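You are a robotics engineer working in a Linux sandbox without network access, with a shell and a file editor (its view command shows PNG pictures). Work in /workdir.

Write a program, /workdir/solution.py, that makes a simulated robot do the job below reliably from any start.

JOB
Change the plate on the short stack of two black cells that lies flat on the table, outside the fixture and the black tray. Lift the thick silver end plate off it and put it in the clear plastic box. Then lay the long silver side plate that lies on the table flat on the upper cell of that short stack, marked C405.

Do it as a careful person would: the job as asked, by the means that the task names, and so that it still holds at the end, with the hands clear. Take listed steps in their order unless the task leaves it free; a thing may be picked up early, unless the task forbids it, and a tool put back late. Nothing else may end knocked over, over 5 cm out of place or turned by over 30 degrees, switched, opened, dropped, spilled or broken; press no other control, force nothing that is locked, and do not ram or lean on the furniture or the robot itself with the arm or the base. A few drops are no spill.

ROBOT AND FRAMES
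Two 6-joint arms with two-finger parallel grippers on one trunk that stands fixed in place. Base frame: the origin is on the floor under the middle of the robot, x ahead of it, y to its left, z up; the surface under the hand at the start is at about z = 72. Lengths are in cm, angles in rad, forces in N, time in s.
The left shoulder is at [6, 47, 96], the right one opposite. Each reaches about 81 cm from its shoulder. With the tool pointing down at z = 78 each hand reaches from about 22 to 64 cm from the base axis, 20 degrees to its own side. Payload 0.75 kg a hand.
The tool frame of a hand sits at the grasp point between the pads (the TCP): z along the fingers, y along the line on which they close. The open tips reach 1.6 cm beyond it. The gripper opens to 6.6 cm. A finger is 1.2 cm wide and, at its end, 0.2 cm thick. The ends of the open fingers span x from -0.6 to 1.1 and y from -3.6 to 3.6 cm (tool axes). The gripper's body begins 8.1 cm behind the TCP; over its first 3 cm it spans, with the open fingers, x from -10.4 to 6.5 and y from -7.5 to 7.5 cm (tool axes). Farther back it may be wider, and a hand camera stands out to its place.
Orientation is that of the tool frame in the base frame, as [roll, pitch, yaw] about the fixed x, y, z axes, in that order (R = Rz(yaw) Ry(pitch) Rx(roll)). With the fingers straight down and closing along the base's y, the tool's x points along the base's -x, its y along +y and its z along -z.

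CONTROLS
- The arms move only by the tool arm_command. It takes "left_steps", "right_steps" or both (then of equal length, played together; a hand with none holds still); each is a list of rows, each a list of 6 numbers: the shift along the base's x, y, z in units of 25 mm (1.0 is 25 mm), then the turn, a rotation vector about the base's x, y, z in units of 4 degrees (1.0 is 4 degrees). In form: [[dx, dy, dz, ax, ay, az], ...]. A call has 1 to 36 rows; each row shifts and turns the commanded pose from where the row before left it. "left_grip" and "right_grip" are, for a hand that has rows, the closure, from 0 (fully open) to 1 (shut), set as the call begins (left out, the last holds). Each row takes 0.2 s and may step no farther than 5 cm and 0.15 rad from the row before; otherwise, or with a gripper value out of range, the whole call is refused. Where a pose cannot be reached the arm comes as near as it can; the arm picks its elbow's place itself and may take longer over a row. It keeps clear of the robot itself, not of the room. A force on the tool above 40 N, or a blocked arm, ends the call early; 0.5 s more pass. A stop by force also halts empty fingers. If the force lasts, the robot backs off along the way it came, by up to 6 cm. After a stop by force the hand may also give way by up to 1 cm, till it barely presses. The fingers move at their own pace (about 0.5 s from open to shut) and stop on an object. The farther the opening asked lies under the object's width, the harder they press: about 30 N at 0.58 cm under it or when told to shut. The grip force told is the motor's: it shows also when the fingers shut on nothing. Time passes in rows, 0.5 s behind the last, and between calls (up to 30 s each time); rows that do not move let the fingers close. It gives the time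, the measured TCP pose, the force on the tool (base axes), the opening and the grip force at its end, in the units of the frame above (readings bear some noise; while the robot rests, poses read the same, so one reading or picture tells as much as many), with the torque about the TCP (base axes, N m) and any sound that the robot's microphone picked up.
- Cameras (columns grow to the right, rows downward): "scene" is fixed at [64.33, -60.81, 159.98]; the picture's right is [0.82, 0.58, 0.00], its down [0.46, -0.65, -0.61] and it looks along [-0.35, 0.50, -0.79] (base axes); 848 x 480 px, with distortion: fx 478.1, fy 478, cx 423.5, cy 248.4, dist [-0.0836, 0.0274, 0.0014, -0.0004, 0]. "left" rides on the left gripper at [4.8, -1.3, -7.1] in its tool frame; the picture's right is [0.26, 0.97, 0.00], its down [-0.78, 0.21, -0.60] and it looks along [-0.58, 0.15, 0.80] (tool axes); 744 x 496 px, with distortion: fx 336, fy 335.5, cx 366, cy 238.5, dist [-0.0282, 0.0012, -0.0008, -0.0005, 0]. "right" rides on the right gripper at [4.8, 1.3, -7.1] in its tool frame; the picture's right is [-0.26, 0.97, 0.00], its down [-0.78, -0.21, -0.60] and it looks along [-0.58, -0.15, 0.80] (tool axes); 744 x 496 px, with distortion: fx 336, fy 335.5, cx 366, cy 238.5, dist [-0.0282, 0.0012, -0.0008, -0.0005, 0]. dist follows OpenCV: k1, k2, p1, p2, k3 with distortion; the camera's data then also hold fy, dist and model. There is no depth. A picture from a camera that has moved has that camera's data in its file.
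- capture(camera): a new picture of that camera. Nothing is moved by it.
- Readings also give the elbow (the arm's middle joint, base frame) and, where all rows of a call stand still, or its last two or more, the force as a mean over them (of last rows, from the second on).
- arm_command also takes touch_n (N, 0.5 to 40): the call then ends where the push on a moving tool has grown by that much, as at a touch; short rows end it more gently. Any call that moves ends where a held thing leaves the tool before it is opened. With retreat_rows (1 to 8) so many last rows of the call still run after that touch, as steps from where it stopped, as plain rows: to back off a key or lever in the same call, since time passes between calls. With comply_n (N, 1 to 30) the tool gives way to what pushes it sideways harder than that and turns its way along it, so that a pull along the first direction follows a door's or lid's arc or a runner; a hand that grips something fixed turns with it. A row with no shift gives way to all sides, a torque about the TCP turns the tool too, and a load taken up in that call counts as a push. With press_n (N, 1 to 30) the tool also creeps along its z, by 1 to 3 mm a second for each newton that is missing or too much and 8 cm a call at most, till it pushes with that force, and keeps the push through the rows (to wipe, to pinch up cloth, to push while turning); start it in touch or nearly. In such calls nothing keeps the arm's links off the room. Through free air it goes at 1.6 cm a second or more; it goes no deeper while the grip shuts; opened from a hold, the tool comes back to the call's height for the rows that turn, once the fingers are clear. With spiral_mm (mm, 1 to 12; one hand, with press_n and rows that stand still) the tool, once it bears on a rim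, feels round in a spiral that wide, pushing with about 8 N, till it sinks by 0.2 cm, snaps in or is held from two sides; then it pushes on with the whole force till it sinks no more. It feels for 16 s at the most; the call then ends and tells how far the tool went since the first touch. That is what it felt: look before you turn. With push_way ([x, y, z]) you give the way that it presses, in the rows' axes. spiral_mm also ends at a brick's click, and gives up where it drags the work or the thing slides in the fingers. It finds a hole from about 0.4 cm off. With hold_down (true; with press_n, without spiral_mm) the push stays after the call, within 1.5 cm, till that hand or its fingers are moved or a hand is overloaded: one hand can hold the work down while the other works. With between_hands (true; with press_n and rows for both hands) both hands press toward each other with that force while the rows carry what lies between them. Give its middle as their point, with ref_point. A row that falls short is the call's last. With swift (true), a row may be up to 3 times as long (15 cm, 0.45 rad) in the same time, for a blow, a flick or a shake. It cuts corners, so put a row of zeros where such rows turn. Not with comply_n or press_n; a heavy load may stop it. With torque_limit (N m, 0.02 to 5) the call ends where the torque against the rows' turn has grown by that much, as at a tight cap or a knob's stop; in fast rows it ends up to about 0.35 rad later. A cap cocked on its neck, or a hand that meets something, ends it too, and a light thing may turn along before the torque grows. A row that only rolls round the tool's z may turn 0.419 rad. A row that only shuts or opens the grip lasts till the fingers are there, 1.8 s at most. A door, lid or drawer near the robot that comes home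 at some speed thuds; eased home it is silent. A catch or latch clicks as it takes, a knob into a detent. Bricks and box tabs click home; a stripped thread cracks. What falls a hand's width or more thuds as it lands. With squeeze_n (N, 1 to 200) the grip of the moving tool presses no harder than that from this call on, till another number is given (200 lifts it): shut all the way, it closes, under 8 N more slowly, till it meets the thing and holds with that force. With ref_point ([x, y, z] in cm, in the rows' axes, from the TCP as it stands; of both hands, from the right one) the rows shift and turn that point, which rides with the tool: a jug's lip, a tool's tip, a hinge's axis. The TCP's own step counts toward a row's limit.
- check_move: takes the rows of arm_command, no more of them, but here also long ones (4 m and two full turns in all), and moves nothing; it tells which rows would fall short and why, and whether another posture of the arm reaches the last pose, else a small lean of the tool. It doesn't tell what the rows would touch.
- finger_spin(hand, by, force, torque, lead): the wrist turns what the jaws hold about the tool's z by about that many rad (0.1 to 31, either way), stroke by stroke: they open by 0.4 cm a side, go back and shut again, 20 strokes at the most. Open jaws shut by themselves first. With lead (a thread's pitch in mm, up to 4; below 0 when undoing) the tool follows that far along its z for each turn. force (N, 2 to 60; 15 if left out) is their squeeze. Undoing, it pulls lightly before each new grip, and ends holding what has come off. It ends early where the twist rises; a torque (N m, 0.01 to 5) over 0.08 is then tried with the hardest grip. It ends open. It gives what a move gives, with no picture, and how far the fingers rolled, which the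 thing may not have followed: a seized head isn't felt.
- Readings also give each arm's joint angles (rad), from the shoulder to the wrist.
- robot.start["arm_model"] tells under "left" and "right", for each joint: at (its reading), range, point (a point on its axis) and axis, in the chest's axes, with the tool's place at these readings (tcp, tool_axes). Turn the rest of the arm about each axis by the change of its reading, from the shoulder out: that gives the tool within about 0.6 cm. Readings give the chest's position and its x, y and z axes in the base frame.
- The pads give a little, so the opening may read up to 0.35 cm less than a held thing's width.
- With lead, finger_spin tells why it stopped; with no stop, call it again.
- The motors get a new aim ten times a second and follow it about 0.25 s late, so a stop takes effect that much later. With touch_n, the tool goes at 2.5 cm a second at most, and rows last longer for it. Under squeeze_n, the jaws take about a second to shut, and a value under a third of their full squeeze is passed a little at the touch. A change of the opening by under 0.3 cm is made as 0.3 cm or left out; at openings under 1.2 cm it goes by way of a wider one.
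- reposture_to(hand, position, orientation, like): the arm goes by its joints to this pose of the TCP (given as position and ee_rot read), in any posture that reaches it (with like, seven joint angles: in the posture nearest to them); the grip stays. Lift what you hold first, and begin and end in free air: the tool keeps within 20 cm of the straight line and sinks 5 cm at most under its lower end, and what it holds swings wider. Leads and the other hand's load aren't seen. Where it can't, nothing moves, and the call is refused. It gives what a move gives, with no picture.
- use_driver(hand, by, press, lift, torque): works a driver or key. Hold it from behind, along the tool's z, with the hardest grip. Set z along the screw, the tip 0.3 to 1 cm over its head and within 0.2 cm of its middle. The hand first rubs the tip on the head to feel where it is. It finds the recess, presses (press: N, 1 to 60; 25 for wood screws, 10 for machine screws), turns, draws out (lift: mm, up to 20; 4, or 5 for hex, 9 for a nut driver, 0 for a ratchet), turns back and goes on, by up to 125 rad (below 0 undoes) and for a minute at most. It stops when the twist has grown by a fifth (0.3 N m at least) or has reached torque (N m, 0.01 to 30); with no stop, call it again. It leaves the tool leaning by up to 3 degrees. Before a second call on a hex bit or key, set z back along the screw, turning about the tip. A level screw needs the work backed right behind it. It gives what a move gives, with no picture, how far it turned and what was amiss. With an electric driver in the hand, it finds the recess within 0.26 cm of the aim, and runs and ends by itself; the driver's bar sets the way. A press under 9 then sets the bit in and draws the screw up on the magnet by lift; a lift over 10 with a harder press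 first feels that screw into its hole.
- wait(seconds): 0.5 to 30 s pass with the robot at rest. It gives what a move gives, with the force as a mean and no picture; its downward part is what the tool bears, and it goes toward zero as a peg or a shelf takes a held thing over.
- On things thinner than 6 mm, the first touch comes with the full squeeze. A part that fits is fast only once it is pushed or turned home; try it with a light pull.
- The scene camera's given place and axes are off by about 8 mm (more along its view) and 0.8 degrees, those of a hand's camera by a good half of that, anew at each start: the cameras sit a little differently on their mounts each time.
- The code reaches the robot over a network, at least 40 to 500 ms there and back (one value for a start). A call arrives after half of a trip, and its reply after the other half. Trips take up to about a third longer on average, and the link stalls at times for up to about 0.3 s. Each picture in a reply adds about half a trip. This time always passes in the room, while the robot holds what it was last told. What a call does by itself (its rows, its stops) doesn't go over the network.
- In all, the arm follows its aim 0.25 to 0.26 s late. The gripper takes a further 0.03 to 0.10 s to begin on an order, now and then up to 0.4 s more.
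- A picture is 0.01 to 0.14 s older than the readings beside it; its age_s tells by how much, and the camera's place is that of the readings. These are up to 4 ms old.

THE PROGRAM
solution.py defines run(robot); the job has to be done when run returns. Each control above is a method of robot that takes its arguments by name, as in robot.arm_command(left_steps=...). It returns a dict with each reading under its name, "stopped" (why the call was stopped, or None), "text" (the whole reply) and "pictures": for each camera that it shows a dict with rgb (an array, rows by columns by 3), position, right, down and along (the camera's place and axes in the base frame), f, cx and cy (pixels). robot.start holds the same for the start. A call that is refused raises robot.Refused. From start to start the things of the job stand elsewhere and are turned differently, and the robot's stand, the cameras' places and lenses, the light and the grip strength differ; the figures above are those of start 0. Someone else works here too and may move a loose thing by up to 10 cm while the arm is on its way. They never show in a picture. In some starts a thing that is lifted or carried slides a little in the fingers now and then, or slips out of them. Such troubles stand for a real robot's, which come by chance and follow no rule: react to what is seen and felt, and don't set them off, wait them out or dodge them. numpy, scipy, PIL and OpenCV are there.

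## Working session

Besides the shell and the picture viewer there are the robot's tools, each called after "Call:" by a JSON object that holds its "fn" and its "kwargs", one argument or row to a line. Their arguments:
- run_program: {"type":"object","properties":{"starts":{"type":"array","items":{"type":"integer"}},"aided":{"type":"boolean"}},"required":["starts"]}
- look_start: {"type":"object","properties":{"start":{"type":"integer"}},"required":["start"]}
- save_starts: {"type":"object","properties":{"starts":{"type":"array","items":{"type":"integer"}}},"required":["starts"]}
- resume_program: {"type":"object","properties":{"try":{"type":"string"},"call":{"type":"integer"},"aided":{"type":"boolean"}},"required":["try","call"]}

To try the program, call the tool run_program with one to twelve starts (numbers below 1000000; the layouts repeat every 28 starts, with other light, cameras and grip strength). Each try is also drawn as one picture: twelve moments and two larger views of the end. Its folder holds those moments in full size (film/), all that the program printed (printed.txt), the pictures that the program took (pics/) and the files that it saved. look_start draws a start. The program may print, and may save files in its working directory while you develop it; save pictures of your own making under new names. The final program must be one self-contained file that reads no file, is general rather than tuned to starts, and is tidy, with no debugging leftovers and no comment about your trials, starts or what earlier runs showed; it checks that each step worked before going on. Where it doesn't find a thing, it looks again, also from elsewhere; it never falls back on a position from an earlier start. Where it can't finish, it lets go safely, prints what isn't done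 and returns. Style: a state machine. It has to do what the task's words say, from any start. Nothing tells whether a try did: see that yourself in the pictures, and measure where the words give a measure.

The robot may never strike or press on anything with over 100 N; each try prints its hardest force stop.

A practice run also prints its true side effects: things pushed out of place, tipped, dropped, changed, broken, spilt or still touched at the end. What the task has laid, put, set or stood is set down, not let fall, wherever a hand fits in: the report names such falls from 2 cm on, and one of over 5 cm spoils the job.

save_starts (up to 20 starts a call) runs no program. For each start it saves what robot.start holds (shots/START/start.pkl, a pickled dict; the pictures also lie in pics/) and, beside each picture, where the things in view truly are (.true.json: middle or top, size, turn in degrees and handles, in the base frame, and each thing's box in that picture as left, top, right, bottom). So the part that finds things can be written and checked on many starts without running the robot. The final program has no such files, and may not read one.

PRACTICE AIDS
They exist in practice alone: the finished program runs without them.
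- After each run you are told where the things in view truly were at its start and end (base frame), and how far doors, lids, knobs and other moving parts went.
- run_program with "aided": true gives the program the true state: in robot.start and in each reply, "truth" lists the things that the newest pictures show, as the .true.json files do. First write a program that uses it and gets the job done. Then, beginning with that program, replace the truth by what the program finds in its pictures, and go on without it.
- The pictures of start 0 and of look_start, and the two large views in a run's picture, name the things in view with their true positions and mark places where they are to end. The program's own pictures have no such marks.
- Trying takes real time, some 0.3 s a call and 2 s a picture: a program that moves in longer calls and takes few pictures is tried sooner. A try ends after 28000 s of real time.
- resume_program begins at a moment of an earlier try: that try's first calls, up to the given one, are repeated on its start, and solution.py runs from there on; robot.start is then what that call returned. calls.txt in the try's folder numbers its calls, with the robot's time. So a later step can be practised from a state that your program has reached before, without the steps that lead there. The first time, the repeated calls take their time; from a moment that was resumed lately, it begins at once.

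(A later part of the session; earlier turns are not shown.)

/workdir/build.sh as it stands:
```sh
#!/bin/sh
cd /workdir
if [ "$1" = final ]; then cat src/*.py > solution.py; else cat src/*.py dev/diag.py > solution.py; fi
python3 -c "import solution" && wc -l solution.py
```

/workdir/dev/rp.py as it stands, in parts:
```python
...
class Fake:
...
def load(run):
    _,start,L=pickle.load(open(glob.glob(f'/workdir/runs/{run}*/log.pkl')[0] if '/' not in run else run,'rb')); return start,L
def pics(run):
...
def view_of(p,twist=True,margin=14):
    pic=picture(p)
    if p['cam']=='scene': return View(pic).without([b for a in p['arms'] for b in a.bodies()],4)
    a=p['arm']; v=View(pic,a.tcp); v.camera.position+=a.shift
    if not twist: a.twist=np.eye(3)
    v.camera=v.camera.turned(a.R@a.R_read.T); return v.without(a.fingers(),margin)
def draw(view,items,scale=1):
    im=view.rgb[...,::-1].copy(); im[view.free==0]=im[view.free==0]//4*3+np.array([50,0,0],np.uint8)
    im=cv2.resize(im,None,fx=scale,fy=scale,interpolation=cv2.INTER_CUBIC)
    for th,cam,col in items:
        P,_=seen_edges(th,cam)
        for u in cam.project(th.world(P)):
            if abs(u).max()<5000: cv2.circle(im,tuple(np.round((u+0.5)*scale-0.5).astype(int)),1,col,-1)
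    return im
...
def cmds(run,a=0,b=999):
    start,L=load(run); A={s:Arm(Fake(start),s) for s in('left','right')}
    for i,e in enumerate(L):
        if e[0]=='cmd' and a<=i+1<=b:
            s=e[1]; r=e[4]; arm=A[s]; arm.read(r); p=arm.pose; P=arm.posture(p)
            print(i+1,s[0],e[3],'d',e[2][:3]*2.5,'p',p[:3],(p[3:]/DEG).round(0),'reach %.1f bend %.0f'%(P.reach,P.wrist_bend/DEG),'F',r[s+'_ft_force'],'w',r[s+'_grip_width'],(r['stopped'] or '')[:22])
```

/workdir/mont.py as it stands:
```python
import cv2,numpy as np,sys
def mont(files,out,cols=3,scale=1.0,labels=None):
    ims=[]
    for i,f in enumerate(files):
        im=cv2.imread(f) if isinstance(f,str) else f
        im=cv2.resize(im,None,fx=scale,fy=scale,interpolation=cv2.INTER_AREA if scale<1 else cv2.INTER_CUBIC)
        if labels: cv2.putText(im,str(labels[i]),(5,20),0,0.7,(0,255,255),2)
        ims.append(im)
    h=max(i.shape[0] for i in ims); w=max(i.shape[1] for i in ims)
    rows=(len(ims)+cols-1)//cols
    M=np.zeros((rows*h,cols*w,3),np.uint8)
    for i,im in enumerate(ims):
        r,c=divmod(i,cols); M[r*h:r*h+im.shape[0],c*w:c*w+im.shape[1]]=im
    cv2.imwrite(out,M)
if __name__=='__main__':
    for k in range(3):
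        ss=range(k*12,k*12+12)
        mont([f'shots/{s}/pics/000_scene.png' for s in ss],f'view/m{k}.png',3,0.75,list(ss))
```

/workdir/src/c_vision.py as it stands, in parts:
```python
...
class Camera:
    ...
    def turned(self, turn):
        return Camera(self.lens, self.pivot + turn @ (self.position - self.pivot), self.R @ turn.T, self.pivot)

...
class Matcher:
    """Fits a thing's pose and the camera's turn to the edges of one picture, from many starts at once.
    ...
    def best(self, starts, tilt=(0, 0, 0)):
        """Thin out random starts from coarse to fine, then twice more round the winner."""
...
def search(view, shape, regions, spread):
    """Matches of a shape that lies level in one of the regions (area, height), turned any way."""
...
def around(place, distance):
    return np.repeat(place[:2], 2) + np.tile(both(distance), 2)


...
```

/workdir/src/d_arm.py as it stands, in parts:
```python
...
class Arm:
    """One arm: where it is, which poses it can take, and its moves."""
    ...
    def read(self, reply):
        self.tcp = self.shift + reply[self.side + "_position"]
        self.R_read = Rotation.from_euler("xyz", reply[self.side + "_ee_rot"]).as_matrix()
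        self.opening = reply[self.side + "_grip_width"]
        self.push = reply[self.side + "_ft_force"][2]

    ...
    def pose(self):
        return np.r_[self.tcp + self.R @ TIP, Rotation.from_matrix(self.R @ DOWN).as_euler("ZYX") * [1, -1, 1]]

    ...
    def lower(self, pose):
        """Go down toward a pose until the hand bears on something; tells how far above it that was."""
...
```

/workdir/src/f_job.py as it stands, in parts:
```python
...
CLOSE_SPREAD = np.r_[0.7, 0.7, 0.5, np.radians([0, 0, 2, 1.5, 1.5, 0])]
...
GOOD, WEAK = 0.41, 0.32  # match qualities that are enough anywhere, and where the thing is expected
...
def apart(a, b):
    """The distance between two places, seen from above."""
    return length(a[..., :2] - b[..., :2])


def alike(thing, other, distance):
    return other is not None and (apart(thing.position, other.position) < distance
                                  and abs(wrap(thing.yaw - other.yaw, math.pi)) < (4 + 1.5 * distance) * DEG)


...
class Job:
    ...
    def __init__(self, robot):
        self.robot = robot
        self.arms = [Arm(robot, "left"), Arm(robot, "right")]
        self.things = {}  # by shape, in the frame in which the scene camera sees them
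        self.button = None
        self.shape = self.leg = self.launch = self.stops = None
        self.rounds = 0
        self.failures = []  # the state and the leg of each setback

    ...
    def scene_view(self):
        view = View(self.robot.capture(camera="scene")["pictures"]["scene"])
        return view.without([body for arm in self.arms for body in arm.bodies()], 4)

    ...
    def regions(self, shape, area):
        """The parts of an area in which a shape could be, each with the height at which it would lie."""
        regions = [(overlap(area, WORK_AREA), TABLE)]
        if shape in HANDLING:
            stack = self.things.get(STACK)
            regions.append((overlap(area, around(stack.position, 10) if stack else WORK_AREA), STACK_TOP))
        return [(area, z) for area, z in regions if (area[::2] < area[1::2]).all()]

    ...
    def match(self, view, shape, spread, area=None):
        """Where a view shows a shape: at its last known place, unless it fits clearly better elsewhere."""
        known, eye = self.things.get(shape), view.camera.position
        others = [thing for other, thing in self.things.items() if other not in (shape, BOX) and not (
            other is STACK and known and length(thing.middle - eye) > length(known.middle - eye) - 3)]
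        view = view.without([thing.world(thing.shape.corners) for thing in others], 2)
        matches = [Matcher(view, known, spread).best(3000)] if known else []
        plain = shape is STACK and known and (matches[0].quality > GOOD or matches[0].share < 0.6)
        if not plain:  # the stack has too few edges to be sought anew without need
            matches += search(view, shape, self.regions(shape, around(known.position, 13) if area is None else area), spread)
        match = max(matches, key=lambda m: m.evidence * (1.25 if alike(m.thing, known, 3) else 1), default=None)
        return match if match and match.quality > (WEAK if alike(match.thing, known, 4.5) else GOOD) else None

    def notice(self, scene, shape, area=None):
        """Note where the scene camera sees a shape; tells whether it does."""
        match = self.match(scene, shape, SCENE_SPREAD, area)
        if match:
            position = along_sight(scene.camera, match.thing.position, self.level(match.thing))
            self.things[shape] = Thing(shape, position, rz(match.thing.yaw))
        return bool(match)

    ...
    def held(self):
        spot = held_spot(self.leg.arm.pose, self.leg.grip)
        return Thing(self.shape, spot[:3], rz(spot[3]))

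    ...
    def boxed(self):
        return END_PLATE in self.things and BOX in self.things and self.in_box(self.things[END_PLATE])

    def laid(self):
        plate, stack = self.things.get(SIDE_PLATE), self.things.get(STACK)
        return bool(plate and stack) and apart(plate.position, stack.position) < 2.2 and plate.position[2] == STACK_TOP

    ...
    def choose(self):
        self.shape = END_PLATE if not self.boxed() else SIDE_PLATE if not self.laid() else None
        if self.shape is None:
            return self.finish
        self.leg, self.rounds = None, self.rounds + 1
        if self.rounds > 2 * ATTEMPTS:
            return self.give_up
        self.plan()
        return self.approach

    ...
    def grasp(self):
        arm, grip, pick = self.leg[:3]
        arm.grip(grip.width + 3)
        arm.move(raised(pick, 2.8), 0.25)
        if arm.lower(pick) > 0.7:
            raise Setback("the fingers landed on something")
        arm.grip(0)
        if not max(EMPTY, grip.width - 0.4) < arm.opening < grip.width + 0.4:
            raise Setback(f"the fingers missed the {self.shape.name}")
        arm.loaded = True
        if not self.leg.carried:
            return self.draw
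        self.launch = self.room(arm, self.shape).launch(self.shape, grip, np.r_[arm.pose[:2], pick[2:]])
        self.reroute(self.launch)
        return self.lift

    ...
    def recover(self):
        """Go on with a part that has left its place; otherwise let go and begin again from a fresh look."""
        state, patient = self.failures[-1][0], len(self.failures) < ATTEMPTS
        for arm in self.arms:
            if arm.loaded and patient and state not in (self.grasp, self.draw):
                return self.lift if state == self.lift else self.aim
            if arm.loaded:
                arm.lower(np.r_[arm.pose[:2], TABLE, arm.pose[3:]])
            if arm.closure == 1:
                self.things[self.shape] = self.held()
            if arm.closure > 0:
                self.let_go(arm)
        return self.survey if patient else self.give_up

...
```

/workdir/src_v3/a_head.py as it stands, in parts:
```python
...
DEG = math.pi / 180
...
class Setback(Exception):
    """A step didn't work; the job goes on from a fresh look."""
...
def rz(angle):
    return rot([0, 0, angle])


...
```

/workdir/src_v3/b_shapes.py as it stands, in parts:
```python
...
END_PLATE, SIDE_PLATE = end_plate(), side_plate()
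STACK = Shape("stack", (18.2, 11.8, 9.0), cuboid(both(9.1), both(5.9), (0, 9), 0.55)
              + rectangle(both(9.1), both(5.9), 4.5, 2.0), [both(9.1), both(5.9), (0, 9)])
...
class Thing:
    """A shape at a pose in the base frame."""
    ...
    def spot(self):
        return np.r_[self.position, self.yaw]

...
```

```bash
cd /workdir && python3 - <<'E'
import re
p='src/f_job.py'; s=open(p).read()
old=s[s.index("        matches = [Matcher(view, known, spread).best(3000)] if known else []"):s.index("        match = max(matches, key=")]
new='''        if shape is STACK and known:  # it has too few edges to be sought anew without need
            match = Matcher(view, known, spread / 4).best(600)
            if match.quality > WEAK or match.share < 0.6:
                return match if match.quality > GOOD and match.share > 0.6 else None
        matches = [Matcher(view, known, spread).best(3000)] if known else []
        matches += search(view, shape, self.regions(shape, around(known.position, 13) if area is None else area), spread)
'''
s=s.replace(old,new)
s=s.replace('''        if arm.lower(pick) > 0.7:''','''        if arm.lower(pick) > 1.1:''')
s=s.replace('''            raise Setback(f"the fingers missed the {self.shape.name}")
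        arm.loaded = True
''','''            raise Setback(f"the fingers missed the {self.shape.name}")
        self.things[self.shape] = self.held()
        if self.notice(self.scene_view(), self.shape) and not alike(self.things[self.shape], self.held(), 2.5):
            raise Setback(f"the fingers hold the {self.shape.name} in the wrong place")
        arm.loaded = True
''')
s=s.replace('''        self.shape = END_PLATE if not self.boxed() else SIDE_PLATE if not self.laid() else None
        if self.shape is None:
            return self.finish
        self.leg, self.rounds = None, self.rounds + 1
''','''        """Take on the next part; one that has fallen is set down anew wherever it has landed."""
        self.shape = self.fallen or (END_PLATE if not self.boxed() else SIDE_PLATE if not self.laid() else None)
        if self.shape is None:
            return self.finish
        self.leg, self.fallen, self.rounds = None, None, self.rounds + 1
''')
s=s.replace("self.shape = self.leg = self.launch = self.stops = None","self.shape = self.leg = self.launch = self.stops = self.fallen = None")
s=s.replace('''            if arm.closure == 1:
                self.things[self.shape] = self.held()
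''','''            if arm.closure == 1:
                self.things[self.shape] = self.held()
                if self.held().position[2] > self.leg.spot[2] + 1.5:
                    self.fallen = self.shape
''')
open(p,'w').write(s)
E
./build.sh
```

```text
1373 solution.py
```

Call:
{"fn": "run_program", "kwargs": {
  "starts": [2,3,5,6,7,8],
  "aided": true
}}

```text
start 2: the program ran to its end; ended at 482 s after 218 calls; force stops 0; side effects: none; picture: runs/024_start2/film.png
truly, at the start (base frame, cm): end plate middle [59.8, -3.0, 82.0], turned -90.0 degrees; reject box middle [43.0, -25.0, 80.1], turned 0.0 degrees; side plate middle [49.6, 14.7, 72.8], turned 21.0 degrees; battery cell middle [58.0, -2.8, 78.7], turned 0.0 degrees; battery cell middle [58.0, -2.8, 74.2], turned 0.0 degrees
truly, at the end (base frame, cm): end plate middle [40.3, -1.2, 77.6], turned -125.0 degrees; reject box middle [43.0, -25.0, 80.1], turned 0.0 degrees; side plate middle [49.6, 14.7, 72.8], turned 21.0 degrees; battery cell middle [58.0, -2.8, 78.7], turned 0.0 degrees; battery cell middle [58.0, -2.8, 74.2], turned 0.0 degrees
truly, parts that move: blue reset button slides from 0 (shut) to 4 (open) mm: -0 at the start, -0 to -0 on the way, -0 at the end; console power switch turns from 0 (shut) to 90 (open) degrees: 90 at the start, 90 to 90 on the way, 90 at the end; red stop button slides from 0 (shut) to 8 (open) mm: 0 at the start, 0 to 0 on the way, 0 at the end; rear clamp switch turns from 0 (shut) to 90 (open) degrees: 0 at the start, 0 to 0 on the way, 0 at the end; front clamp switch turns from 0 (shut) to 90 (open) degrees: 0 at the start, 0 to 0 on the way, 0 at the end; side clamp switch turns from 0 (shut) to 90 (open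) degrees: 0 at the start, 0 to 0 on the way, 0 at the end; tall yellow clamp slides from 0 (shut) to 20 (open) mm: 0 at the start, 0 to 0 on the way, 0 at the end; short yellow clamp slides from 0 (shut) to 20 (open) mm: 0 at the start, 0 to 0 on the way, 0 at the end
   STOP 50 stopped in row 17 (right hand): the held thing left the tool; the commanded pose is now th
Setback: the part slipped out of the fingers.
Setback: the end plate isn't to be seen.
Setback: the end plate isn't where it was.
Setback: the end plate isn't where it was.
Setback: the end plate isn't where it was.
Setback: the end plate isn't where it was.
Setback: the end plate isn't where it was.
Setback: the end plate isn't where it was.
Setback: the end plate isn't where it was.
Setback: the end plate isn't where it was.
Not done: the end plate isn't in the box.
Not done: the side plate isn't laid on the stack.
calls 218 pics 62 t 480.9 cpu 161 legs 2

start 3: the program ran to its end; ended at 1413 s after 573 calls; force stops 0; side effects: none; picture: runs/024_start3/film.png
truly, at the start (base frame, cm): end plate middle [59.8, 2.0, 82.0], turned -90.0 degrees; reject box middle [43.0, -20.0, 80.1], turned 0.0 degrees; side plate middle [51.3, 34.5, 72.8], turned 178.0 degrees; battery cell middle [58.0, 2.2, 78.7], turned 0.0 degrees; battery cell middle [58.0, 2.2, 74.2], turned 0.0 degrees
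truly, at the end (base frame, cm): end plate middle [41.9, -20.0, 73.4], turned -178.0 degrees; reject box middle [43.0, -20.0, 80.1], turned 0.0 degrees; side plate middle [59.2, 2.8, 81.8], turned -3.0 degrees; battery cell middle [58.0, 2.2, 78.7], turned 0.0 degrees
truly, parts that move: red stop button slides from 0 (shut) to 8 (open) mm: 0 at the start, 0 to 0 on the way, 0 at the end; tall yellow clamp slides from 0 (shut) to 20 (open) mm: 0 at the start, 0 to 0 on the way, 0 at the end; short yellow clamp slides from 0 (shut) to 20 (open) mm: 0 at the start, 0 to 0 on the way, 0 at the end; near black pusher slides from 0 (shut) to 20 (open) mm: 0 at the start, 0 to 0 on the way, 0 at the end; rear clamp switch turns from 0 (shut) to 90 (open) degrees: 0 at the start, 0 to 0 on the way, 0 at the end; front clamp switch turns from 0 (shut) to 90 (open) degrees: 0 at the start, 0 to 0 on the way, 0 at the end; side clamp switch turns from 0 (shut) to 90 (open) degrees: 0 at the start, 0 to 0 on the way, 0 at the end; blue reset button slides from 0 (shut) to 4 (open) mm: -0 at the start, -0 to -0 on the way, -0 at the end
Done: the end plate is in the box and the side plate lies on the stack.
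calls 573 pics 172 t 1412.2 cpu 422 legs 5

start 5: the program ran to its end; ended at 481 s after 208 calls; force stops 0; side effects: none; picture: runs/024_start5/film.png
truly, at the start (base frame, cm): end plate middle [59.8, -3.0, 82.0], turned -90.0 degrees; reject box middle [34.8, -26.6, 80.1], turned -89.0 degrees; side plate middle [37.8, 24.3, 72.8], turned -103.0 degrees; battery cell middle [58.0, -2.8, 78.7], turned 0.0 degrees
truly, at the end (base frame, cm): end plate middle [34.2, -27.4, 73.4], turned 94.0 degrees; reject box middle [34.8, -26.6, 80.1], turned -89.0 degrees; side plate middle [57.6, -3.7, 81.8], turned -16.0 degrees; battery cell middle [58.0, -2.8, 78.7], turned 0.0 degrees
truly, parts that move: rear clamp switch turns from 0 (shut) to 90 (open) degrees: 0 at the start, 0 to 0 on the way, 0 at the end; front clamp switch turns from 0 (shut) to 90 (open) degrees: 0 at the start, 0 to 0 on the way, 0 at the end; side clamp switch turns from 0 (shut) to 90 (open) degrees: 0 at the start, 0 to 0 on the way, 0 at the end; console power switch turns from 0 (shut) to 90 (open) degrees: 90 at the start, 90 to 90 on the way, 90 at the end; red stop button slides from 0 (shut) to 8 (open) mm: 0 at the start, 0 to 0 on the way, 0 at the end; tall yellow clamp slides from 0 (shut) to 20 (open) mm: 0 at the start, 0 to 0 on the way, 0 at the end; short yellow clamp slides from 0 (shut) to 20 (open) mm: 0 at the start, 0 to 0 on the way, 0 at the end; near black pusher slides from 0 (shut) to 20 (open) mm: 0 at the start, 0 to 0 on the way, 0 at the end
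   STOP 55 stopped in row 17 (right hand): the held thing left the tool; the commanded pose is now th
Setback: the part slipped out of the fingers.
   STOP 80 stopped in row 31 (right hand): the held thing left the tool; the commanded pose is now th
Setback: the part slipped out of the fingers.
   STOP 149 stopped in row 3 (left hand): the held thing left the tool; the commanded pose is now the 
Setback: the part slipped out of the fingers.
Setback: the side plate met something on the way down.
Done: the end plate is in the box and the side plate lies on the stack.
calls 208 pics 38 t 480.7 cpu 95 legs 6

start 6: the program ran to its end; ended at 337 s after 154 calls; force stops 0; side effects: none; picture: runs/024_start6/film.png
truly, at the start (base frame, cm): end plate middle [59.8, -8.0, 82.0], turned -90.0 degrees; reject box middle [43.0, -30.0, 80.1], turned 0.0 degrees; side plate middle [39.1, 17.2, 72.8], turned -122.0 degrees; battery cell middle [58.0, -7.8, 78.7], turned 0.0 degrees
truly, at the end (base frame, cm): end plate middle [42.8, -29.6, 73.4], turned 180.0 degrees; reject box middle [43.0, -30.0, 80.1], turned 0.0 degrees; side plate middle [57.4, -7.6, 81.8], turned -170.0 degrees; battery cell middle [58.0, -7.8, 78.7], turned 0.0 degrees
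truly, parts that move: tall yellow clamp slides from 0 (shut) to 20 (open) mm: 0 at the start, 0 to 0 on the way, 0 at the end; short yellow clamp slides from 0 (shut) to 20 (open) mm: 0 at the start, 0 to 0 on the way, 0 at the end; near black pusher slides from 0 (shut) to 20 (open) mm: 0 at the start, 0 to 0 on the way, 0 at the end; red stop button slides from 0 (shut) to 8 (open) mm: 0 at the start, 0 to 0 on the way, 0 at the end; rear clamp switch turns from 0 (shut) to 90 (open) degrees: 0 at the start, 0 to 0 on the way, 0 at the end; front clamp switch turns from 0 (shut) to 90 (open) degrees: 0 at the start, 0 to 0 on the way, 0 at the end; side clamp switch turns from 0 (shut) to 90 (open) degrees: 0 at the start, 0 to 0 on the way, 0 at the end; blue reset button slides from 0 (shut) to 4 (open) mm: -0 at the start, -0 to -0 on the way, -0 at the end
   STOP 86 stopped in row 10 (left hand): the held thing left the tool; the commanded pose is now the
Setback: the part slipped out of the fingers.
   STOP 111 stopped in row 8 (right hand): the held thing left the tool; the commanded pose is now the
Setback: the part slipped out of the fingers.
Done: the end plate is in the box and the side plate lies on the stack.
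calls 154 pics 29 t 336.9 cpu 72 legs 5

start 7: the program ran to its end; ended at 401 s after 181 calls; force stops 1, the hardest at 40 N; side effects: none; picture: runs/024_start7/film.png
truly, at the start (base frame, cm): end plate middle [54.8, -8.0, 82.0], turned -90.0 degrees; reject box middle [38.0, -30.0, 80.1], turned 0.0 degrees; side plate middle [37.3, 14.3, 72.8], turned 127.0 degrees; battery cell middle [53.0, -7.8, 78.7], turned 0.0 degrees; battery cell middle [53.0, -7.8, 74.2], turned 0.0 degrees
truly, at the end (base frame, cm): end plate middle [45.4, -30.8, 73.4], turned 178.0 degrees; reject box middle [44.9, -31.0, 80.1], turned 0.0 degrees; side plate middle [53.1, -7.7, 81.8], turned 13.0 degrees; battery cell middle [53.0, -7.8, 78.7], turned 0.0 degrees
truly, parts that move: tall yellow clamp slides from 0 (shut) to 20 (open) mm: 0 at the start, 0 to 0 on the way, 0 at the end; short yellow clamp slides from 0 (shut) to 20 (open) mm: 0 at the start, 0 to 0 on the way, 0 at the end; near black pusher slides from 0 (shut) to 20 (open) mm: 0 at the start, 0 to 0 on the way, 0 at the end; red stop button slides from 0 (shut) to 8 (open) mm: 0 at the start, 0 to 0 on the way, 0 at the end; rear clamp switch turns from 0 (shut) to 90 (open) degrees: 0 at the start, 0 to 0 on the way, 0 at the end; front clamp switch turns from 0 (shut) to 90 (open) degrees: 0 at the start, 0 to 0 on the way, 0 at the end; side clamp switch turns from 0 (shut) to 90 (open) degrees: 0 at the start, 0 to 0 on the way, 0 at the end
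Setback: the end plate isn't under the hand.
   STOP 99 stopped in row 1 (left hand): the force on the tool passed its limit at 40 N (the readings
Setback: the fingers missed the side plate.
Done: the end plate is in the box and the side plate lies on the stack.
calls 181 pics 33 t 400.2 cpu 81 legs 5

start 8: the program ran to its end; ended at 579 s after 229 calls; force stops 0; side effects: none; picture: runs/024_start8/film.png
truly, at the start (base frame, cm): end plate middle [54.8, -8.0, 82.0], turned -90.0 degrees; reject box middle [38.0, -30.0, 80.1], turned 0.0 degrees; side plate middle [48.5, 23.9, 72.8], turned 137.0 degrees; battery cell middle [53.0, -7.8, 78.7], turned 0.0 degrees; battery cell middle [53.0, -7.8, 74.2], turned 0.0 degrees
truly, at the end (base frame, cm): end plate middle [39.4, -29.7, 73.4], turned 0.0 degrees; reject box middle [38.0, -30.0, 80.1], turned 0.0 degrees; side plate middle [53.1, -7.6, 81.8], turned -174.0 degrees; battery cell middle [53.0, -7.8, 78.7], turned 0.0 degrees
truly, parts that move: tall yellow clamp slides from 0 (shut) to 20 (open) mm: 0 at the start, 0 to 0 on the way, 0 at the end; short yellow clamp slides from 0 (shut) to 20 (open) mm: 0 at the start, 0 to 0 on the way, 0 at the end; near black pusher slides from 0 (shut) to 20 (open) mm: 0 at the start, 0 to 0 on the way, 0 at the end; red stop button slides from 0 (shut) to 8 (open) mm: 0 at the start, 0 to 0 on the way, 0 at the end; rear clamp switch turns from 0 (shut) to 90 (open) degrees: 0 at the start, 0 to 0 on the way, 0 at the end; front clamp switch turns from 0 (shut) to 90 (open) degrees: 0 at the start, 0 to 0 on the way, 0 at the end; side clamp switch turns from 0 (shut) to 90 (open) degrees: 0 at the start, 0 to 0 on the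 way, 0 at the end; blue reset button slides from 0 (shut) to 4 (open) mm: -0 at the start, -0 to -0 on the way, -0 at the end
Setback: the fingers landed on something.
Setback: the fingers landed on something.
   STOP 163 stopped in row 21 (right hand): the held thing left the tool; the commanded pose is now th
Setback: the part slipped out of the fingers.
   STOP 187 stopped in row 4 (right hand): the held thing left the tool; the commanded pose is now the
Setback: the part slipped out of the fingers.
Done: the end plate is in the box and the side plate lies on the stack.
calls 229 pics 42 t 578.4 cpu 105 legs 8
```

```bash
cd /workdir && cat > dev/sl.py <<'E'
exec(open('/workdir/dev/rp.py').read())
import re
# every hold: air time, rise, whether it ended in a slip
for d in sorted(sum([glob.glob(f'/workdir/runs/{a}*/') for a in sys.argv[1:]],[])):
    try: start,L=load(d+'log.pkl')
    except Exception: continue
    A={s:Arm(Fake(start),s) for s in('left','right')}; hold=None; out=[]
    for i,e in enumerate(L):
        if e[0]!='cmd': continue
        s=e[1]; r=e[4]; arm=A[s]; arm.read(r); w=arm.opening; gf=r[s+'_grip_force']
        if hold is None:
            if gf>15 and 0.07<w<2: hold=dict(s=s,t=r['t'],p=arm.pose,w=w,gf=gf,n=i+1,up=None,ws=[w])
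        elif hold['s']==s:
            if w<0.07 or gf<10:
                slip=w<0.07
                out.append('%s%s n%d-%d w%.2f gf%.0f lean%.0f T%.0f %s'%(s[0],'E' if hold['w']>0.4 else 'S',hold['n'],i+1,hold['w'],hold['gf'],hold['p'][4]/DEG,r['t']-(hold['up'] or r['t']),
                   'SLIP dz%.1f dxy%.0f'%(arm.pose[2]-hold['p'][2],apart(arm.pose,hold['p'])) if slip else ''))
                hold=None
            elif hold['up'] is None: hold['up']=r['t']
    print(d[14:-1],' | '.join(out))
E
python3 dev/sl.py 0 | cut -c1-420
```

```text
007_start11 
008_start11 rE n38-46 w0.70 gf21 lean19 T10  | rE n67-86 w0.70 gf21 lean8 T32 
011_start0 rE n19-31 w0.59 gf29 lean25 T20  | rS n61-73 w0.16 gf26 lean46 T20 
011_start1 rS n42-49 w0.36 gf24 lean41 T17  | rS n69-70 w0.40 gf24 lean31 T0 SLIP dz5.4 dxy2
011_start2 
011_start3 
011_start4 rE n21-27 w0.59 gf33 lean31 T10  | rE n48-51 w0.59 gf33 lean16 T4  | rE n72-81 w0.63 gf33 lean30 T13 
011_start5 rE n21-27 w0.41 gf22 lean46 T11  | rE n49-57 w0.67 gf22 lean36 T11 
012_start4 
013_start0 rE n22-38 w0.59 gf30 lean31 T26  | lS n59-74 w0.16 gf30 lean2 T24  | lS n118-131 w0.16 gf30 lean2 T14  | rS n151-167 w0.16 gf30 lean41 T24 
013_start1 rE n26-29 w0.60 gf24 lean32 T2  | rE n53-56 w0.56 gf24 lean34 T2 SLIP dz6.9 dxy6 | rE n79-87 w0.56 gf24 lean27 T11 
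013_start2 
023_start0 rE n21-36 w0.59 gf30 lean30 T33  | rS n80-95 w0.16 gf30 lean46 T31 
023_start1 rE n26-28 w0.60 gf24 lean32 T2  | rE n54-71 w0.56 gf24 lean32 T33  | lS n95-99 w0.16 gf24 lean-1 T9 SLIP dz14.3 dxy21 | lS n120-140 w0.16 gf24 lean48 T43 
023_start2 lE n21-23 w1.58 gf22 lean36 T2  | rE n43-46 w0.58 gf22 lean35 T6 SLIP dz1.0 dxy8 | rE n70-85 w0.72 gf22 lean19 T24  | lS n115-132 w0.16 gf22 lean44 T25  | lS n154-167 w0.16 gf22 lean42 T18 
023_start5 rE n24-26 w0.59 gf22 lean39 T3  | rE n47-60 w0.59 gf22 lean32 T28  | lS n107-111 w0.15 gf22 lean47 T9 SLIP dz16.8 dxy21 | lS n136-155 w0.18 gf22 lean49 T30  | lS n190-193 w0.15 gf22 lean47 T4 SLIP dz13.9 dxy5 | lS n246-262 w0.15 gf22 lean49 T25  | lS n286-302 w0.18 gf23 lean48 T28 
024_start2 lE n23-26 w1.58 gf22 lean37 T2  | rE n47-50 w0.62 gf22 lean34 T4 SLIP dz3.2 dxy10
024_start3 lE n21-24 w0.61 gf33 lean35 T1  | lE n42-57 w0.57 gf33 lean33 T22  | rE n78-97 w0.57 gf33 lean26 T39  | lS n117-136 w0.15 gf33 lean5 T45  | lS n551-567 w0.15 gf33 lean46 T25 
024_start5 rE n24-27 w0.59 gf22 lean40 T2  | rE n52-55 w0.59 gf22 lean33 T4 SLIP dz2.3 dxy6 | rE n77-80 w0.59 gf22 lean29 T7 SLIP dz1.8 dxy8 | rE n105-118 w0.67 gf21 lean18 T28  | lS n146-149 w0.15 gf22 lean47 T2 SLIP dz2.8 dxy0 | lS n172-203 w0.18 gf22 lean45 T55 
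024_start6 rE n25-28 w0.59 gf32 lean39 T2  | rE n49-62 w0.57 gf33 lean28 T22  | lS n82-86 w0.15 gf33 lean-0 T4 SLIP dz14.6 dxy3 | rS n108-111 w0.15 gf33 lean40 T2 SLIP dz2.1 dxy1 | rS n134-149 w0.15 gf32 lean40 T32 
024_start7 rE n39-42 w0.57 gf31 lean17 T2  | rE n61-77 w0.62 gf31 lean12 T28  | lS n120-133 w0.16 gf31 lean4 T16  | rS n156-176 w0.16 gf31 lean38 T53 
024_start8 rE n62-66 w0.59 gf27 lean26 T3  | rE n87-101 w0.58 gf27 lean25 T32  | lS n120-137 w0.15 gf27 lean1 T29  | rS n158-163 w0.15 gf27 lean47 T10 SLIP dz17.1 dxy18 | rS n183-187 w0.15 gf27 lean42 T5 SLIP dz4.9 dxy3 | rS n207-223 w0.15 gf27 lean42 T38 
```

View /workdir/runs/024_start2/film.png

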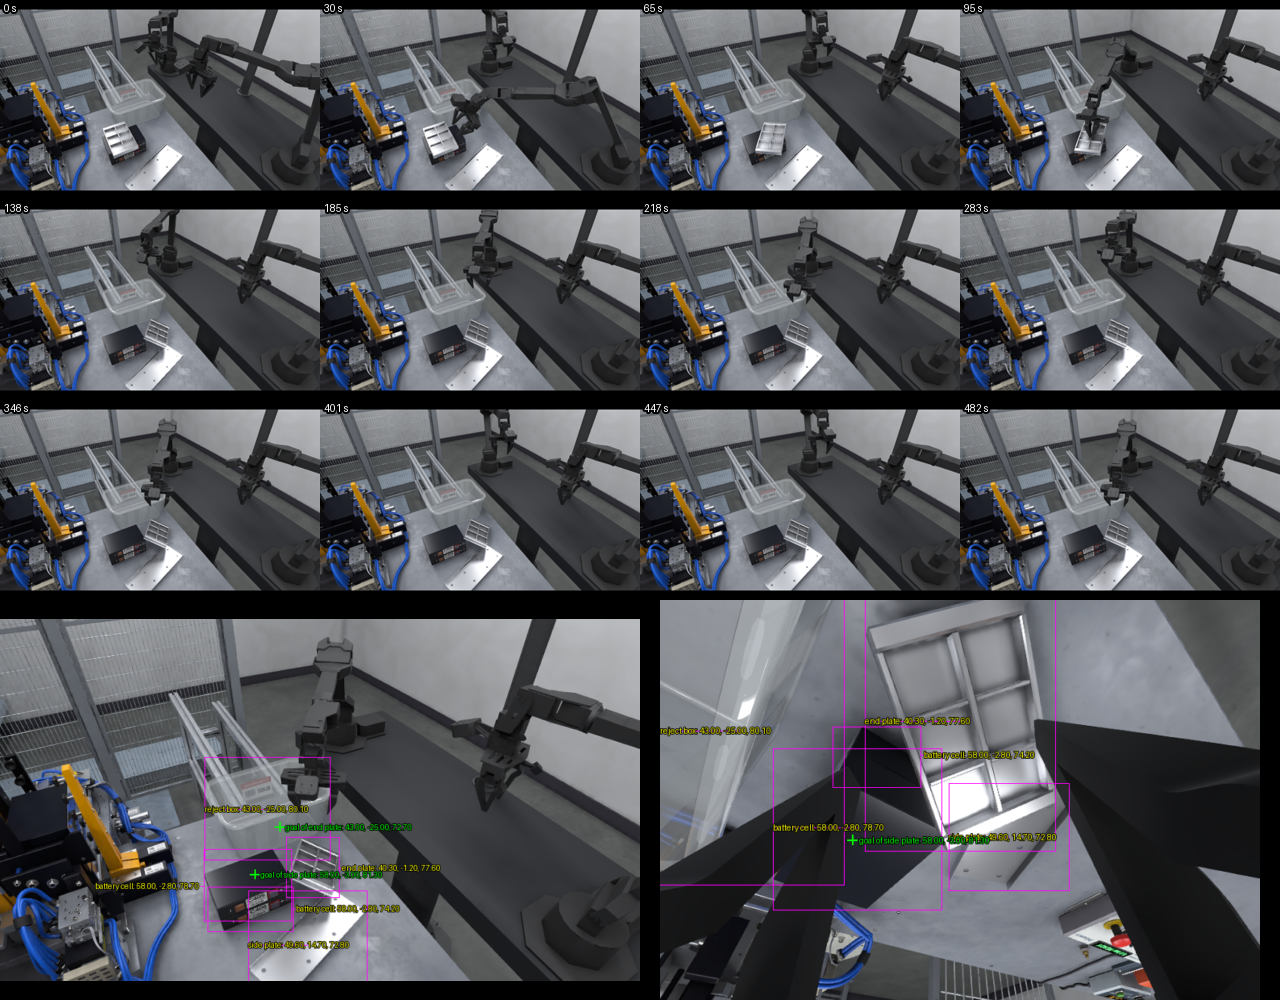

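```bash
cd /workdir && python3 -c "
exec(open('dev/rp.py').read())
for run in ['024_start2','024_start5','023_start2','023_start5','024_start6','024_start8','023_start1','013_start1']:
  P=pics(run); last={}
  for p in P:
    for sh in (END_PLATE,SIDE_PLATE):
      t=p['T'].get(sh)
      if t is None or p['state']!='survey': continue
      k=(tuple(np.round(t.raw['centre'])),)
      if last.get(sh)!=k: print(run,p['n'],sh.name,t.raw['centre'],t.raw.get('yaw'),t.raw.get('tilt'))
      last[sh]=k
print(t.raw)
"; grep -c . runs/024_start3/diag.txt; grep -n "^\[" runs/024_start3/diag.txt | awk '{print $1}' | sed 's/.*\[//' | uniq -c | head -40 | tr '\n' ' '
```

```text
024_start2 1 end plate [59.8, -3.0, 82.0] -90.0 0
024_start2 1 side plate [49.6, 14.7, 72.8] 21.0 0
024_start2 7 end plate [54.3, -0.8, 82.0] -123.0 0
024_start2 12 end plate [40.3, -1.2, 77.6] -125.0 27
024_start5 1 end plate [59.8, -3.0, 82.0] -90.0 0
024_start5 1 side plate [37.8, 24.3, 72.8] -103.0 0
024_start5 7 end plate [54.9, -4.8, 82.0] -137.0 0
024_start5 12 end plate [55.4, -8.7, 82.0] -144.0 0
024_start5 17 end plate [58.3, -17.0, 73.0] -175.0 0
024_start5 24 end plate [34.2, -27.4, 73.4] 94.0 0
024_start5 31 side plate [37.6, 24.6, 72.8] -103.0 0
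024_start5 38 side plate [57.6, -3.7, 81.8] -16.0 0
023_start2 1 end plate [59.8, -3.0, 82.0] -90.0 0
023_start2 1 side plate [49.6, 14.7, 72.8] 21.0 0
023_start2 6 end plate [54.3, -0.7, 82.0] -125.0 0
023_start2 10 end plate [40.8, -0.6, 74.0] -106.0 6
023_start2 16 end plate [43.6, -24.9, 73.4] 179.0 0
023_start2 23 side plate [57.8, -2.8, 81.8] -10.0 0
023_start2 29 side plate [58.5, 2.1, 81.8] -2.0 0
023_start5 1 end plate [59.8, -3.0, 82.0] -90.0 0
023_start5 1 side plate [37.8, 24.3, 72.8] -103.0 0
023_start5 6 end plate [54.9, -4.8, 82.0] -137.0 0
023_start5 11 end plate [35.7, -25.7, 73.4] -89.0 0
023_start5 21 side plate [48.2, 13.1, 72.8] -154.0 0
023_start5 26 side plate [56.6, 9.1, 72.8] 179.0 0
023_start5 34 side plate [57.1, 17.1, 72.8] 173.0 0
023_start5 45 side plate [57.6, -2.8, 81.8] 167.0 0
023_start5 50 side plate [58.0, 7.4, 76.5] -180.0 47
024_start6 1 end plate [59.8, -8.0, 82.0] -90.0 0
024_start6 1 side plate [39.1, 17.2, 72.8] -122.0 0
024_start6 7 end plate [54.1, -6.8, 82.0] -98.0 0
024_start6 13 end plate [42.8, -29.6, 73.4] 180.0 0
024_start6 18 side plate [44.1, 12.4, 72.8] -127.0 0
024_start6 23 side plate [44.0, 11.1, 72.8] -129.0 0
024_start6 29 side plate [57.4, -7.6, 81.8] -170.0 0
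024_start8 1 end plate [54.8, -8.0, 82.0] -90.0 0
024_start8 1 side plate [48.5, 23.9, 72.8] 137.0 0
024_start8 5 end plate [55.0, -7.3, 82.0] -91.0 0
024_start8 14 end plate [50.0, -6.1, 82.0] -108.0 0
024_start8 20 end plate [39.4, -29.7, 73.4] 0.0 0
024_start8 26 side plate [33.4, 8.3, 72.8] -89.0 0
024_start8 31 side plate [47.1, 9.1, 72.8] -138.0 0
024_start8 36 side plate [43.9, 9.1, 72.8] -139.0 0
024_start8 42 side plate [53.1, -7.6, 81.8] -174.0 0
023_start1 1 end plate [59.8, -3.0, 82.0] -90.0 0
023_start1 1 side plate [50.8, 22.9, 72.8] 130.0 0
023_start1 6 end plate [55.0, -5.8, 82.0] -120.0 0
023_start1 11 end plate [39.4, -29.4, 73.4] 173.0 0
023_start1 15 side plate [38.9, 13.6, 72.8] 86.0 0
023_start1 20 side plate [58.1, -3.4, 81.8] 174.0 0
013_start1 1 end plate [59.8, -3.0, 82.0] -90.0 0
013_start1 1 side plate [50.8, 22.9, 72.8] 130.0 0
013_start1 7 end plate [55.1, -5.9, 82.0] -131.0 0
013_start1 12 end plate [51.7, -6.1, 82.0] -141.0 0
013_start1 17 end plate [42.8, -6.5, 78.4] -138.0 31
{'name': 'side plate', 'centre': [50.8, 22.9, 72.8], 'size': [29.0, 10.8, 1.6], 'yaw': 130.0, 'tilt': 0, 'foot_top_z': [72.0, 73.6]}
474
      1 survey]       1 choose]       1 approach]       1 hover]       1 grasp]       1 draw]       1 survey]       1 choose]       1 approach]       1 hover]       1 grasp]       1 lift]       1 carry]       1 aim]       1 set_down]       1 survey]       1 choose]       1 approach]       1 hover]       1 grasp]       1 lift]       1 carry]       1 aim]       1 set_down]       1 survey]       1 choose]       1 approach]       1 hover]       1 grasp]       1 lift]       1 carry]       1 aim]       1 set_down]       1 survey]       1 choose]       1 approach]       1 hover]       1 approach]       1 hover]       1 approach] 
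```

```bash
cd /workdir && grep -n "set_down\]" runs/024_start3/diag.txt; sed -n 108,140p runs/024_start3/diag.txt | cut -c1-170; echo ======; grep -B12 -A1 "^Setback" runs/024_start7/diag.txt | cut -c1-170; echo =====;  grep -B6 "landed on" runs/024_start8/diag.txt | cut -c1-170; echo ====; grep -B14 -A22 "met something" runs/024_start5/diag.txt | cut -c1-170
```

```text
46:[set_down] call 48 t 106
74:[set_down] call 87 t 192
102:[set_down] call 125 t 286
465:[set_down] call 557 t 1379
    #24 side plate q0.48 s1.00 err [ 1.  -1.1  0.1] 0
[choose] call 141 t 319
    plan left c0.7 carry grip [0.4 5.3] pick [57.  33.  72.2] [18. 45.  0.] place [59.6  6.  81.2] [-5. 45.  0.] reach [41.6 54.4]
[approach] call 141 t 319
    #25 side plate q0.48 s1.00 err [ 0.9 -1.4  0.4] 0
    #26 side plate q0.70 s0.88 err [ 0.  -1.8  0.1] 2
    shift [ 1.1 -0.2  0.2] twist [0.3 4.2 1.5] 
[hover] call 145 t 331
    #27 side plate q0.56 s0.40 err [-0.1 -2.9 -0.4] -5
    shift [ 1.1 -0.2  0.7] twist [-0.7  0.2  2.7] 
[approach] call 150 t 344
    #28 side plate q0.49 s1.00 err [ 0.9 -1.1  0.1] -0
    #29 side plate q0.71 s1.00 err [ 1.1 -1.3  0.6] -1
    shift [ 1.  -0.2  0.1] twist [0.4 3.9 1.5] 
[hover] call 155 t 354
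    #30 side plate q0.55 s0.40 err [-0.3 -3.  -0.4] -5
    shift [ 1.  -0.2  0.5] twist [-0.5  0.2  2.4] 
[approach] call 160 t 367
    #31 side plate q0.48 s1.00 err [ 1.  -0.9 -0.2] -0
    #32 side plate q0.71 s1.00 err [ 1.  -1.3  0.4] -1
    shift [ 0.9 -0.2  0.1] twist [0.5 3.9 1.6] 
[hover] call 165 t 378
    #33 side plate q0.48 s0.40 err [-0.3 -3.  -0.6] -5
    shift [ 0.9 -0.2  0.7] twist [-0.5  0.4  2.9] 
[approach] call 168 t 389
    #34 side plate q0.49 s1.00 err [ 1.  -0.9 -0.2] -0
    #35 side plate q0.71 s1.00 err [ 0.9 -1.3  0.6] -1
    shift [ 1.  -0.2  0.1] twist [0.4 4.  1.5] 
[hover] call 173 t 398
    #36 side plate q0.47 s0.40 err [-0.2 -3.  -0.6] -5
    shift [ 1.  -0.2  0.7] twist [-0.6  0.4  2.7] 
[approach] call 176 t 409
    #37 side plate q0.48 s1.00 err [ 1.  -0.9 -0.2] -0
======
    #1 end plate q0.49 s1.00 err [ 0.4  0.  -2.2] -0
    #1 stack q0.60 s0.66 err [ 0.6  0.  -1.9] -0
    #1 box q0.61 s0.94 err [ 0.5 -0.3 -0.8] -0
    #1 side plate q0.57 s0.79 err [ 0.3  0.7 -3.3] -0
[choose] call 5 t 12
    plan right c3.8 draw grip [6.  5.6] pick [49.8 -3.3 81.5] [90. 40.  0.] place [47.9 -0.4 81.5] [80. 40.  0.] reach [53.5 52. ]
[approach] call 5 t 12
    #2 end plate q0.42 s0.47 err [ 0.5 -0.  -2.1] 0
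    #3 end plate q0.54 s0.81 err [-1.8 -0.3 -0.1] 5
    shift [ 1.4 -0.9  0.1] twist [-1.3 -4.2  5.8] 
[hover] call 9 t 21
    #4 end plate NONE q0.39
Setback: the end plate isn't under the hand.
[recover] call 12 t 31
--
    plan left c4.0 carry grip [-0.4 -5.3] pick [42.8 15.3 72.2] [-53.   0.   0.] place [39.2 13.  72.2] [-75.   0.   0.] reach [49.5 48.4]
[approach] call 82 t 179
    #17 side plate q0.57 s0.88 err [ 0.3  0.8 -3.3] -0
    #18 side plate q0.67 s0.89 err [-1.  -1.3  0.4] -3
    shift [ 1.8 -0.8 -0.4] twist [ 0.4  3.  -2.6] 
[hover] call 86 t 188
    #19 side plate q0.51 s0.40 err [ 1.1 -1.6 -0.1] -0
    shift [ 1.7 -1.  -0.3] twist [ 0.1  3.5 -2.7] 
[grasp] call 89 t 197
    lowered: off [ 0.5 -0.4 -0.1] [0.  1.4 0.3]
   STOP 99 stopped in row 1 (left hand): the force on the tool passed its limit at 40 N (the readings
    shut 0.81
Setback: the fingers missed the side plate.
[recover] call 99 t 213
=====
    shift [ 0.3 -0.4  0.8] twist [ 1.2  0.2 -6.2] 
[hover] call 9 t 22
    #4 end plate q0.46 s0.45 err [ 1.  -0.6  0.4] -0
    shift [-0.3 -0.3  0.4] twist [ 2.1 -0.4 -7. ] 
[grasp] call 12 t 34
    lowered: off [0.6 0.5 1.4] [ 0.1  2.3 -0.7]
Setback: the fingers landed on something.
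--
    shift [ 0.4 -0.7  0.7] twist [ 0.5 -0.8 -6.4] 
[hover] call 29 t 78
    #8 end plate q0.50 s0.48 err [ 1.2 -1.   0.3] 0
    shift [-0.4 -0.2  0.4] twist [ 2.5 -1.  -7. ] 
[grasp] call 32 t 88
    lowered: off [0.6 0.4 1.5] [ 0.1  2.1 -0.8]
Setback: the fingers landed on something.
====
[grasp] call 163 t 389
    lowered: off [ 0.9 -0.6  0.8] [-0.2  1.2  1.5]
    shut 0.18
    #35 side plate q0.60 s0.40 err [-0.3 -0.4  0.5] 0
    route ['[56.2  2.8 87.2] [-10.  45.   0.]'] 3 from [43.8 24.6 75.6] [-102.   45.    0.] R 43.2
[lift] call 173 t 403
[carry] call 175 t 408
[aim] call 181 t 425
    shift [-1.5  1.3  1. ] twist [-2.5 -0.6 -5.3] 
    load q0.61 err [-0.2  0.6  4.3] 0
    #36 stack NONE q0.53
    route ['[56.   3.1 87.2] [-12.  45.   0.]'] 2 from [54.9  3.7 89.2] [-10.  45.  -0.] R 55.5
[set_down] call 182 t 425
    lowered: off [ 0.4 -0.4  1.9] [ 0.5  2.1 -1. ]
Setback: the side plate met something on the way down.
[recover] call 192 t 444
[aim] call 192 t 444
    shift [-1.3  1.3  1. ] twist [-2.5 -0.6 -5.3] 
    load q0.61 err [-0.   0.7  2.3] 0
    #37 stack NONE q0.51
    route ['[56.2  2.9 87.2] [-14.  45.   0.]'] 2 from [55.7  3.7 83.6] [-13.  43.   2.] R 56.0
[set_down] call 193 t 444
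    lowered: off [ 0.5 -0.3  1.8] [ 0.3  1.8 -0.8]
[survey] call 205 t 467
    #38 end plate NONE q0.32
    #38 stack NONE q0.59
    #38 box q0.54 s0.90 err [0.6 1.  1.7] -0
    #38 side plate q0.63 s1.00 err [-0.3 -0.6 -0.2] -0
[choose] call 208 t 481
[finish] call 208 t 481
Done: the end plate is in the box and the side plate lies on the stack.
```

```bash
cd /workdir && sed -n 1,16p runs/024_start8/diag.txt | cut -c1-170; grep -n "plan " runs/024_start8/diag.txt | head -5 | cut -c1-170; python3 -c "
exec(open('dev/rp.py').read())
cmds('024_start8',9,21)
P=pics('024_start8'); p=P[3]; v=view_of(p); k=p['things']['end plate']; th=Thing(END_PLATE,k[0],rz(k[1]))
m=Matcher(v,th,CLOSE_SPREAD).best(3000); print(m.quality,m.thing.position)
cv2.imwrite('tmp_a.png',draw(v,[(m.thing,v.camera.turned(m.turn),(0,255,0))],1.3))
for p in P[:9]: print(p['n'],p['T'][END_PLATE].position, p['T'][END_PLATE].yaw/DEG)
" | cut -c1-170
```

```text
[survey] call 0 t 0
    #1 end plate q0.51 s1.00 err [ 0.2 -0.  -3.2] -0
    #1 stack q0.63 s0.55 err [ 0.3 -0.1 -1.1] 0
    #1 box q0.73 s1.00 err [ 0.3 -0.1 -0.9] -0
    #1 side plate q0.61 s1.00 err [ 0.3 -0.  -2. ] -0
[choose] call 5 t 12
    plan right c3.7 carry grip [0.3 0. ] pick [55.1 -8.1 81.5] [70. 25.  0.] place [ 38.1 -30.   72.9] [180.  25.   0.] reach [56. 44.]
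[approach] call 5 t 12
    #2 end plate q0.52 s0.69 err [ 0.3  0.  -3.4] -0
    #3 end plate q0.50 s0.81 err [ 1.1 -0.5 -0.8] -5
    shift [ 0.3 -0.4  0.8] twist [ 1.2  0.2 -6.2] 
[hover] call 9 t 22
    #4 end plate q0.46 s0.45 err [ 1.  -0.6  0.4] -0
    shift [-0.3 -0.3  0.4] twist [ 2.1 -0.4 -7. ] 
[grasp] call 12 t 34
    lowered: off [0.6 0.5 1.4] [ 0.1  2.3 -0.7]
7:    plan right c3.7 carry grip [0.3 0. ] pick [55.1 -8.1 81.5] [70. 25.  0.] place [ 38.1 -30.   72.9] [180.  25.   0.] reach [56. 44.]
25:    plan right c2.5 carry grip [0.5 0. ] pick [55.4 -7.3 81.5] [68. 30.  0.] place [ 38.  -30.   72.9] [180.  30.   0.] reach [56.  46.1]
43:    plan right c3.2 draw grip [0.3 5.6] pick [49.8 -6.8 81.5] [83. 25.  0.] place [46.3 -3.9 81.5] [68. 25.  0.] reach [54.9 52.7]
62:    plan right c0.1 carry grip [0.3 0. ] pick [50.5 -6.2 81.5] [72. 25.  0.] place [ 38.1 -30.   72.9] [180.  25.   0.] reach [54.4 44.5]
89:    plan left c3.7 carry grip [-0.4  5.3] pick [45.6 19.  72.2] [-43.   0.   0.] place [39.3  8.4 72.2] [90.  0.  0.] reach [49.5 50.4]
10 r 10 d [3.13 9.11 0.03] p [ 54.34 -10.67  92.63] [67. 29.  5.] reach 55.8 bend 64 F [-21.9, -13.8, -3.2] w 6.6 
11 r 17 d [ 0.42  3.11 -7.4 ] p [54.42 -7.58 85.11] [68. 29.  5.] reach 55.8 bend 57 F [-20.0, -12.3, 1.7] w 6.6 
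13 r 4 d [0. 0. 0.] p [54.52 -7.37 85.22] [68. 30.  5.] reach 55.9 bend 56 F [-4.2, -1.9, 3.3] w 3.6 
14 r 7 d [ 0.85 -0.28 -1.34] p [55.35 -7.57 84.2 ] [62. 30.  6.] reach 55.8 bend 53 F [-1.5, -1.6, 3.8] w 3.6 
15 r 4 d [ 0.01 -0.07 -1.62] p [55.2  -7.76 82.58] [62. 29.  6.] reach 55.7 bend 52 F [-14.1, -10.9, 4.1] w 3.6 
16 r 2 d [ 0.14  0.1  -0.6 ] p [55.38 -7.56 82.58] [62. 30.  6.] reach 55.8 bend 52 F [-15.3, -10.2, 8.2] w 3.62 
17 r 2 d [ 0.   0.  -0.6] p [55.56 -7.39 82.55] [62. 30.  6.] reach 55.8 bend 51 F [-11.2, -6.9, 12.7] w 3.64 
18 r 2 d [ 0.   0.  -0.6] p [55.77 -7.25 82.55] [62. 31.  6.] reach 55.8 bend 51 F [2.8, 0.8, 14.5] w 3.64 
19 r 2 d [ 0.   0.  -0.6] p [55.94 -7.11 82.53] [62. 32.  6.] reach 55.8 bend 50 F [0.8, -0.5, 17.9] w 3.66 
20 r 4 d [0. 0. 0.] p [56.29 -7.32 82.5 ] [61. 32.  5.] reach 55.7 bend 49 F [-1.0, -2.6, 15.7] w 5.03 
21 r 14 d [-0.54 -0.34  6.5 ] p [54.51 -8.28 83.55] [61. 27.  8.] reach 55.6 bend 55 F [1.2, -0.2, -8.0] w 5.05 
0.4533284505208333 [55.88 -8.62 81.38]
1 [54.8 -8.  81. ] -90.0
2 [54.8 -8.  81. ] -90.0
3 [54.8 -8.  81. ] -90.0
4 [54.8 -8.  81. ] -90.0
5 [55.  -7.3 81. ] -91.0
6 [55.  -7.3 81. ] -91.0
7 [55.  -7.3 81. ] -91.0
8 [55.  -7.3 81. ] -91.0
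9 [55.  -6.9 81. ] -92.0
```

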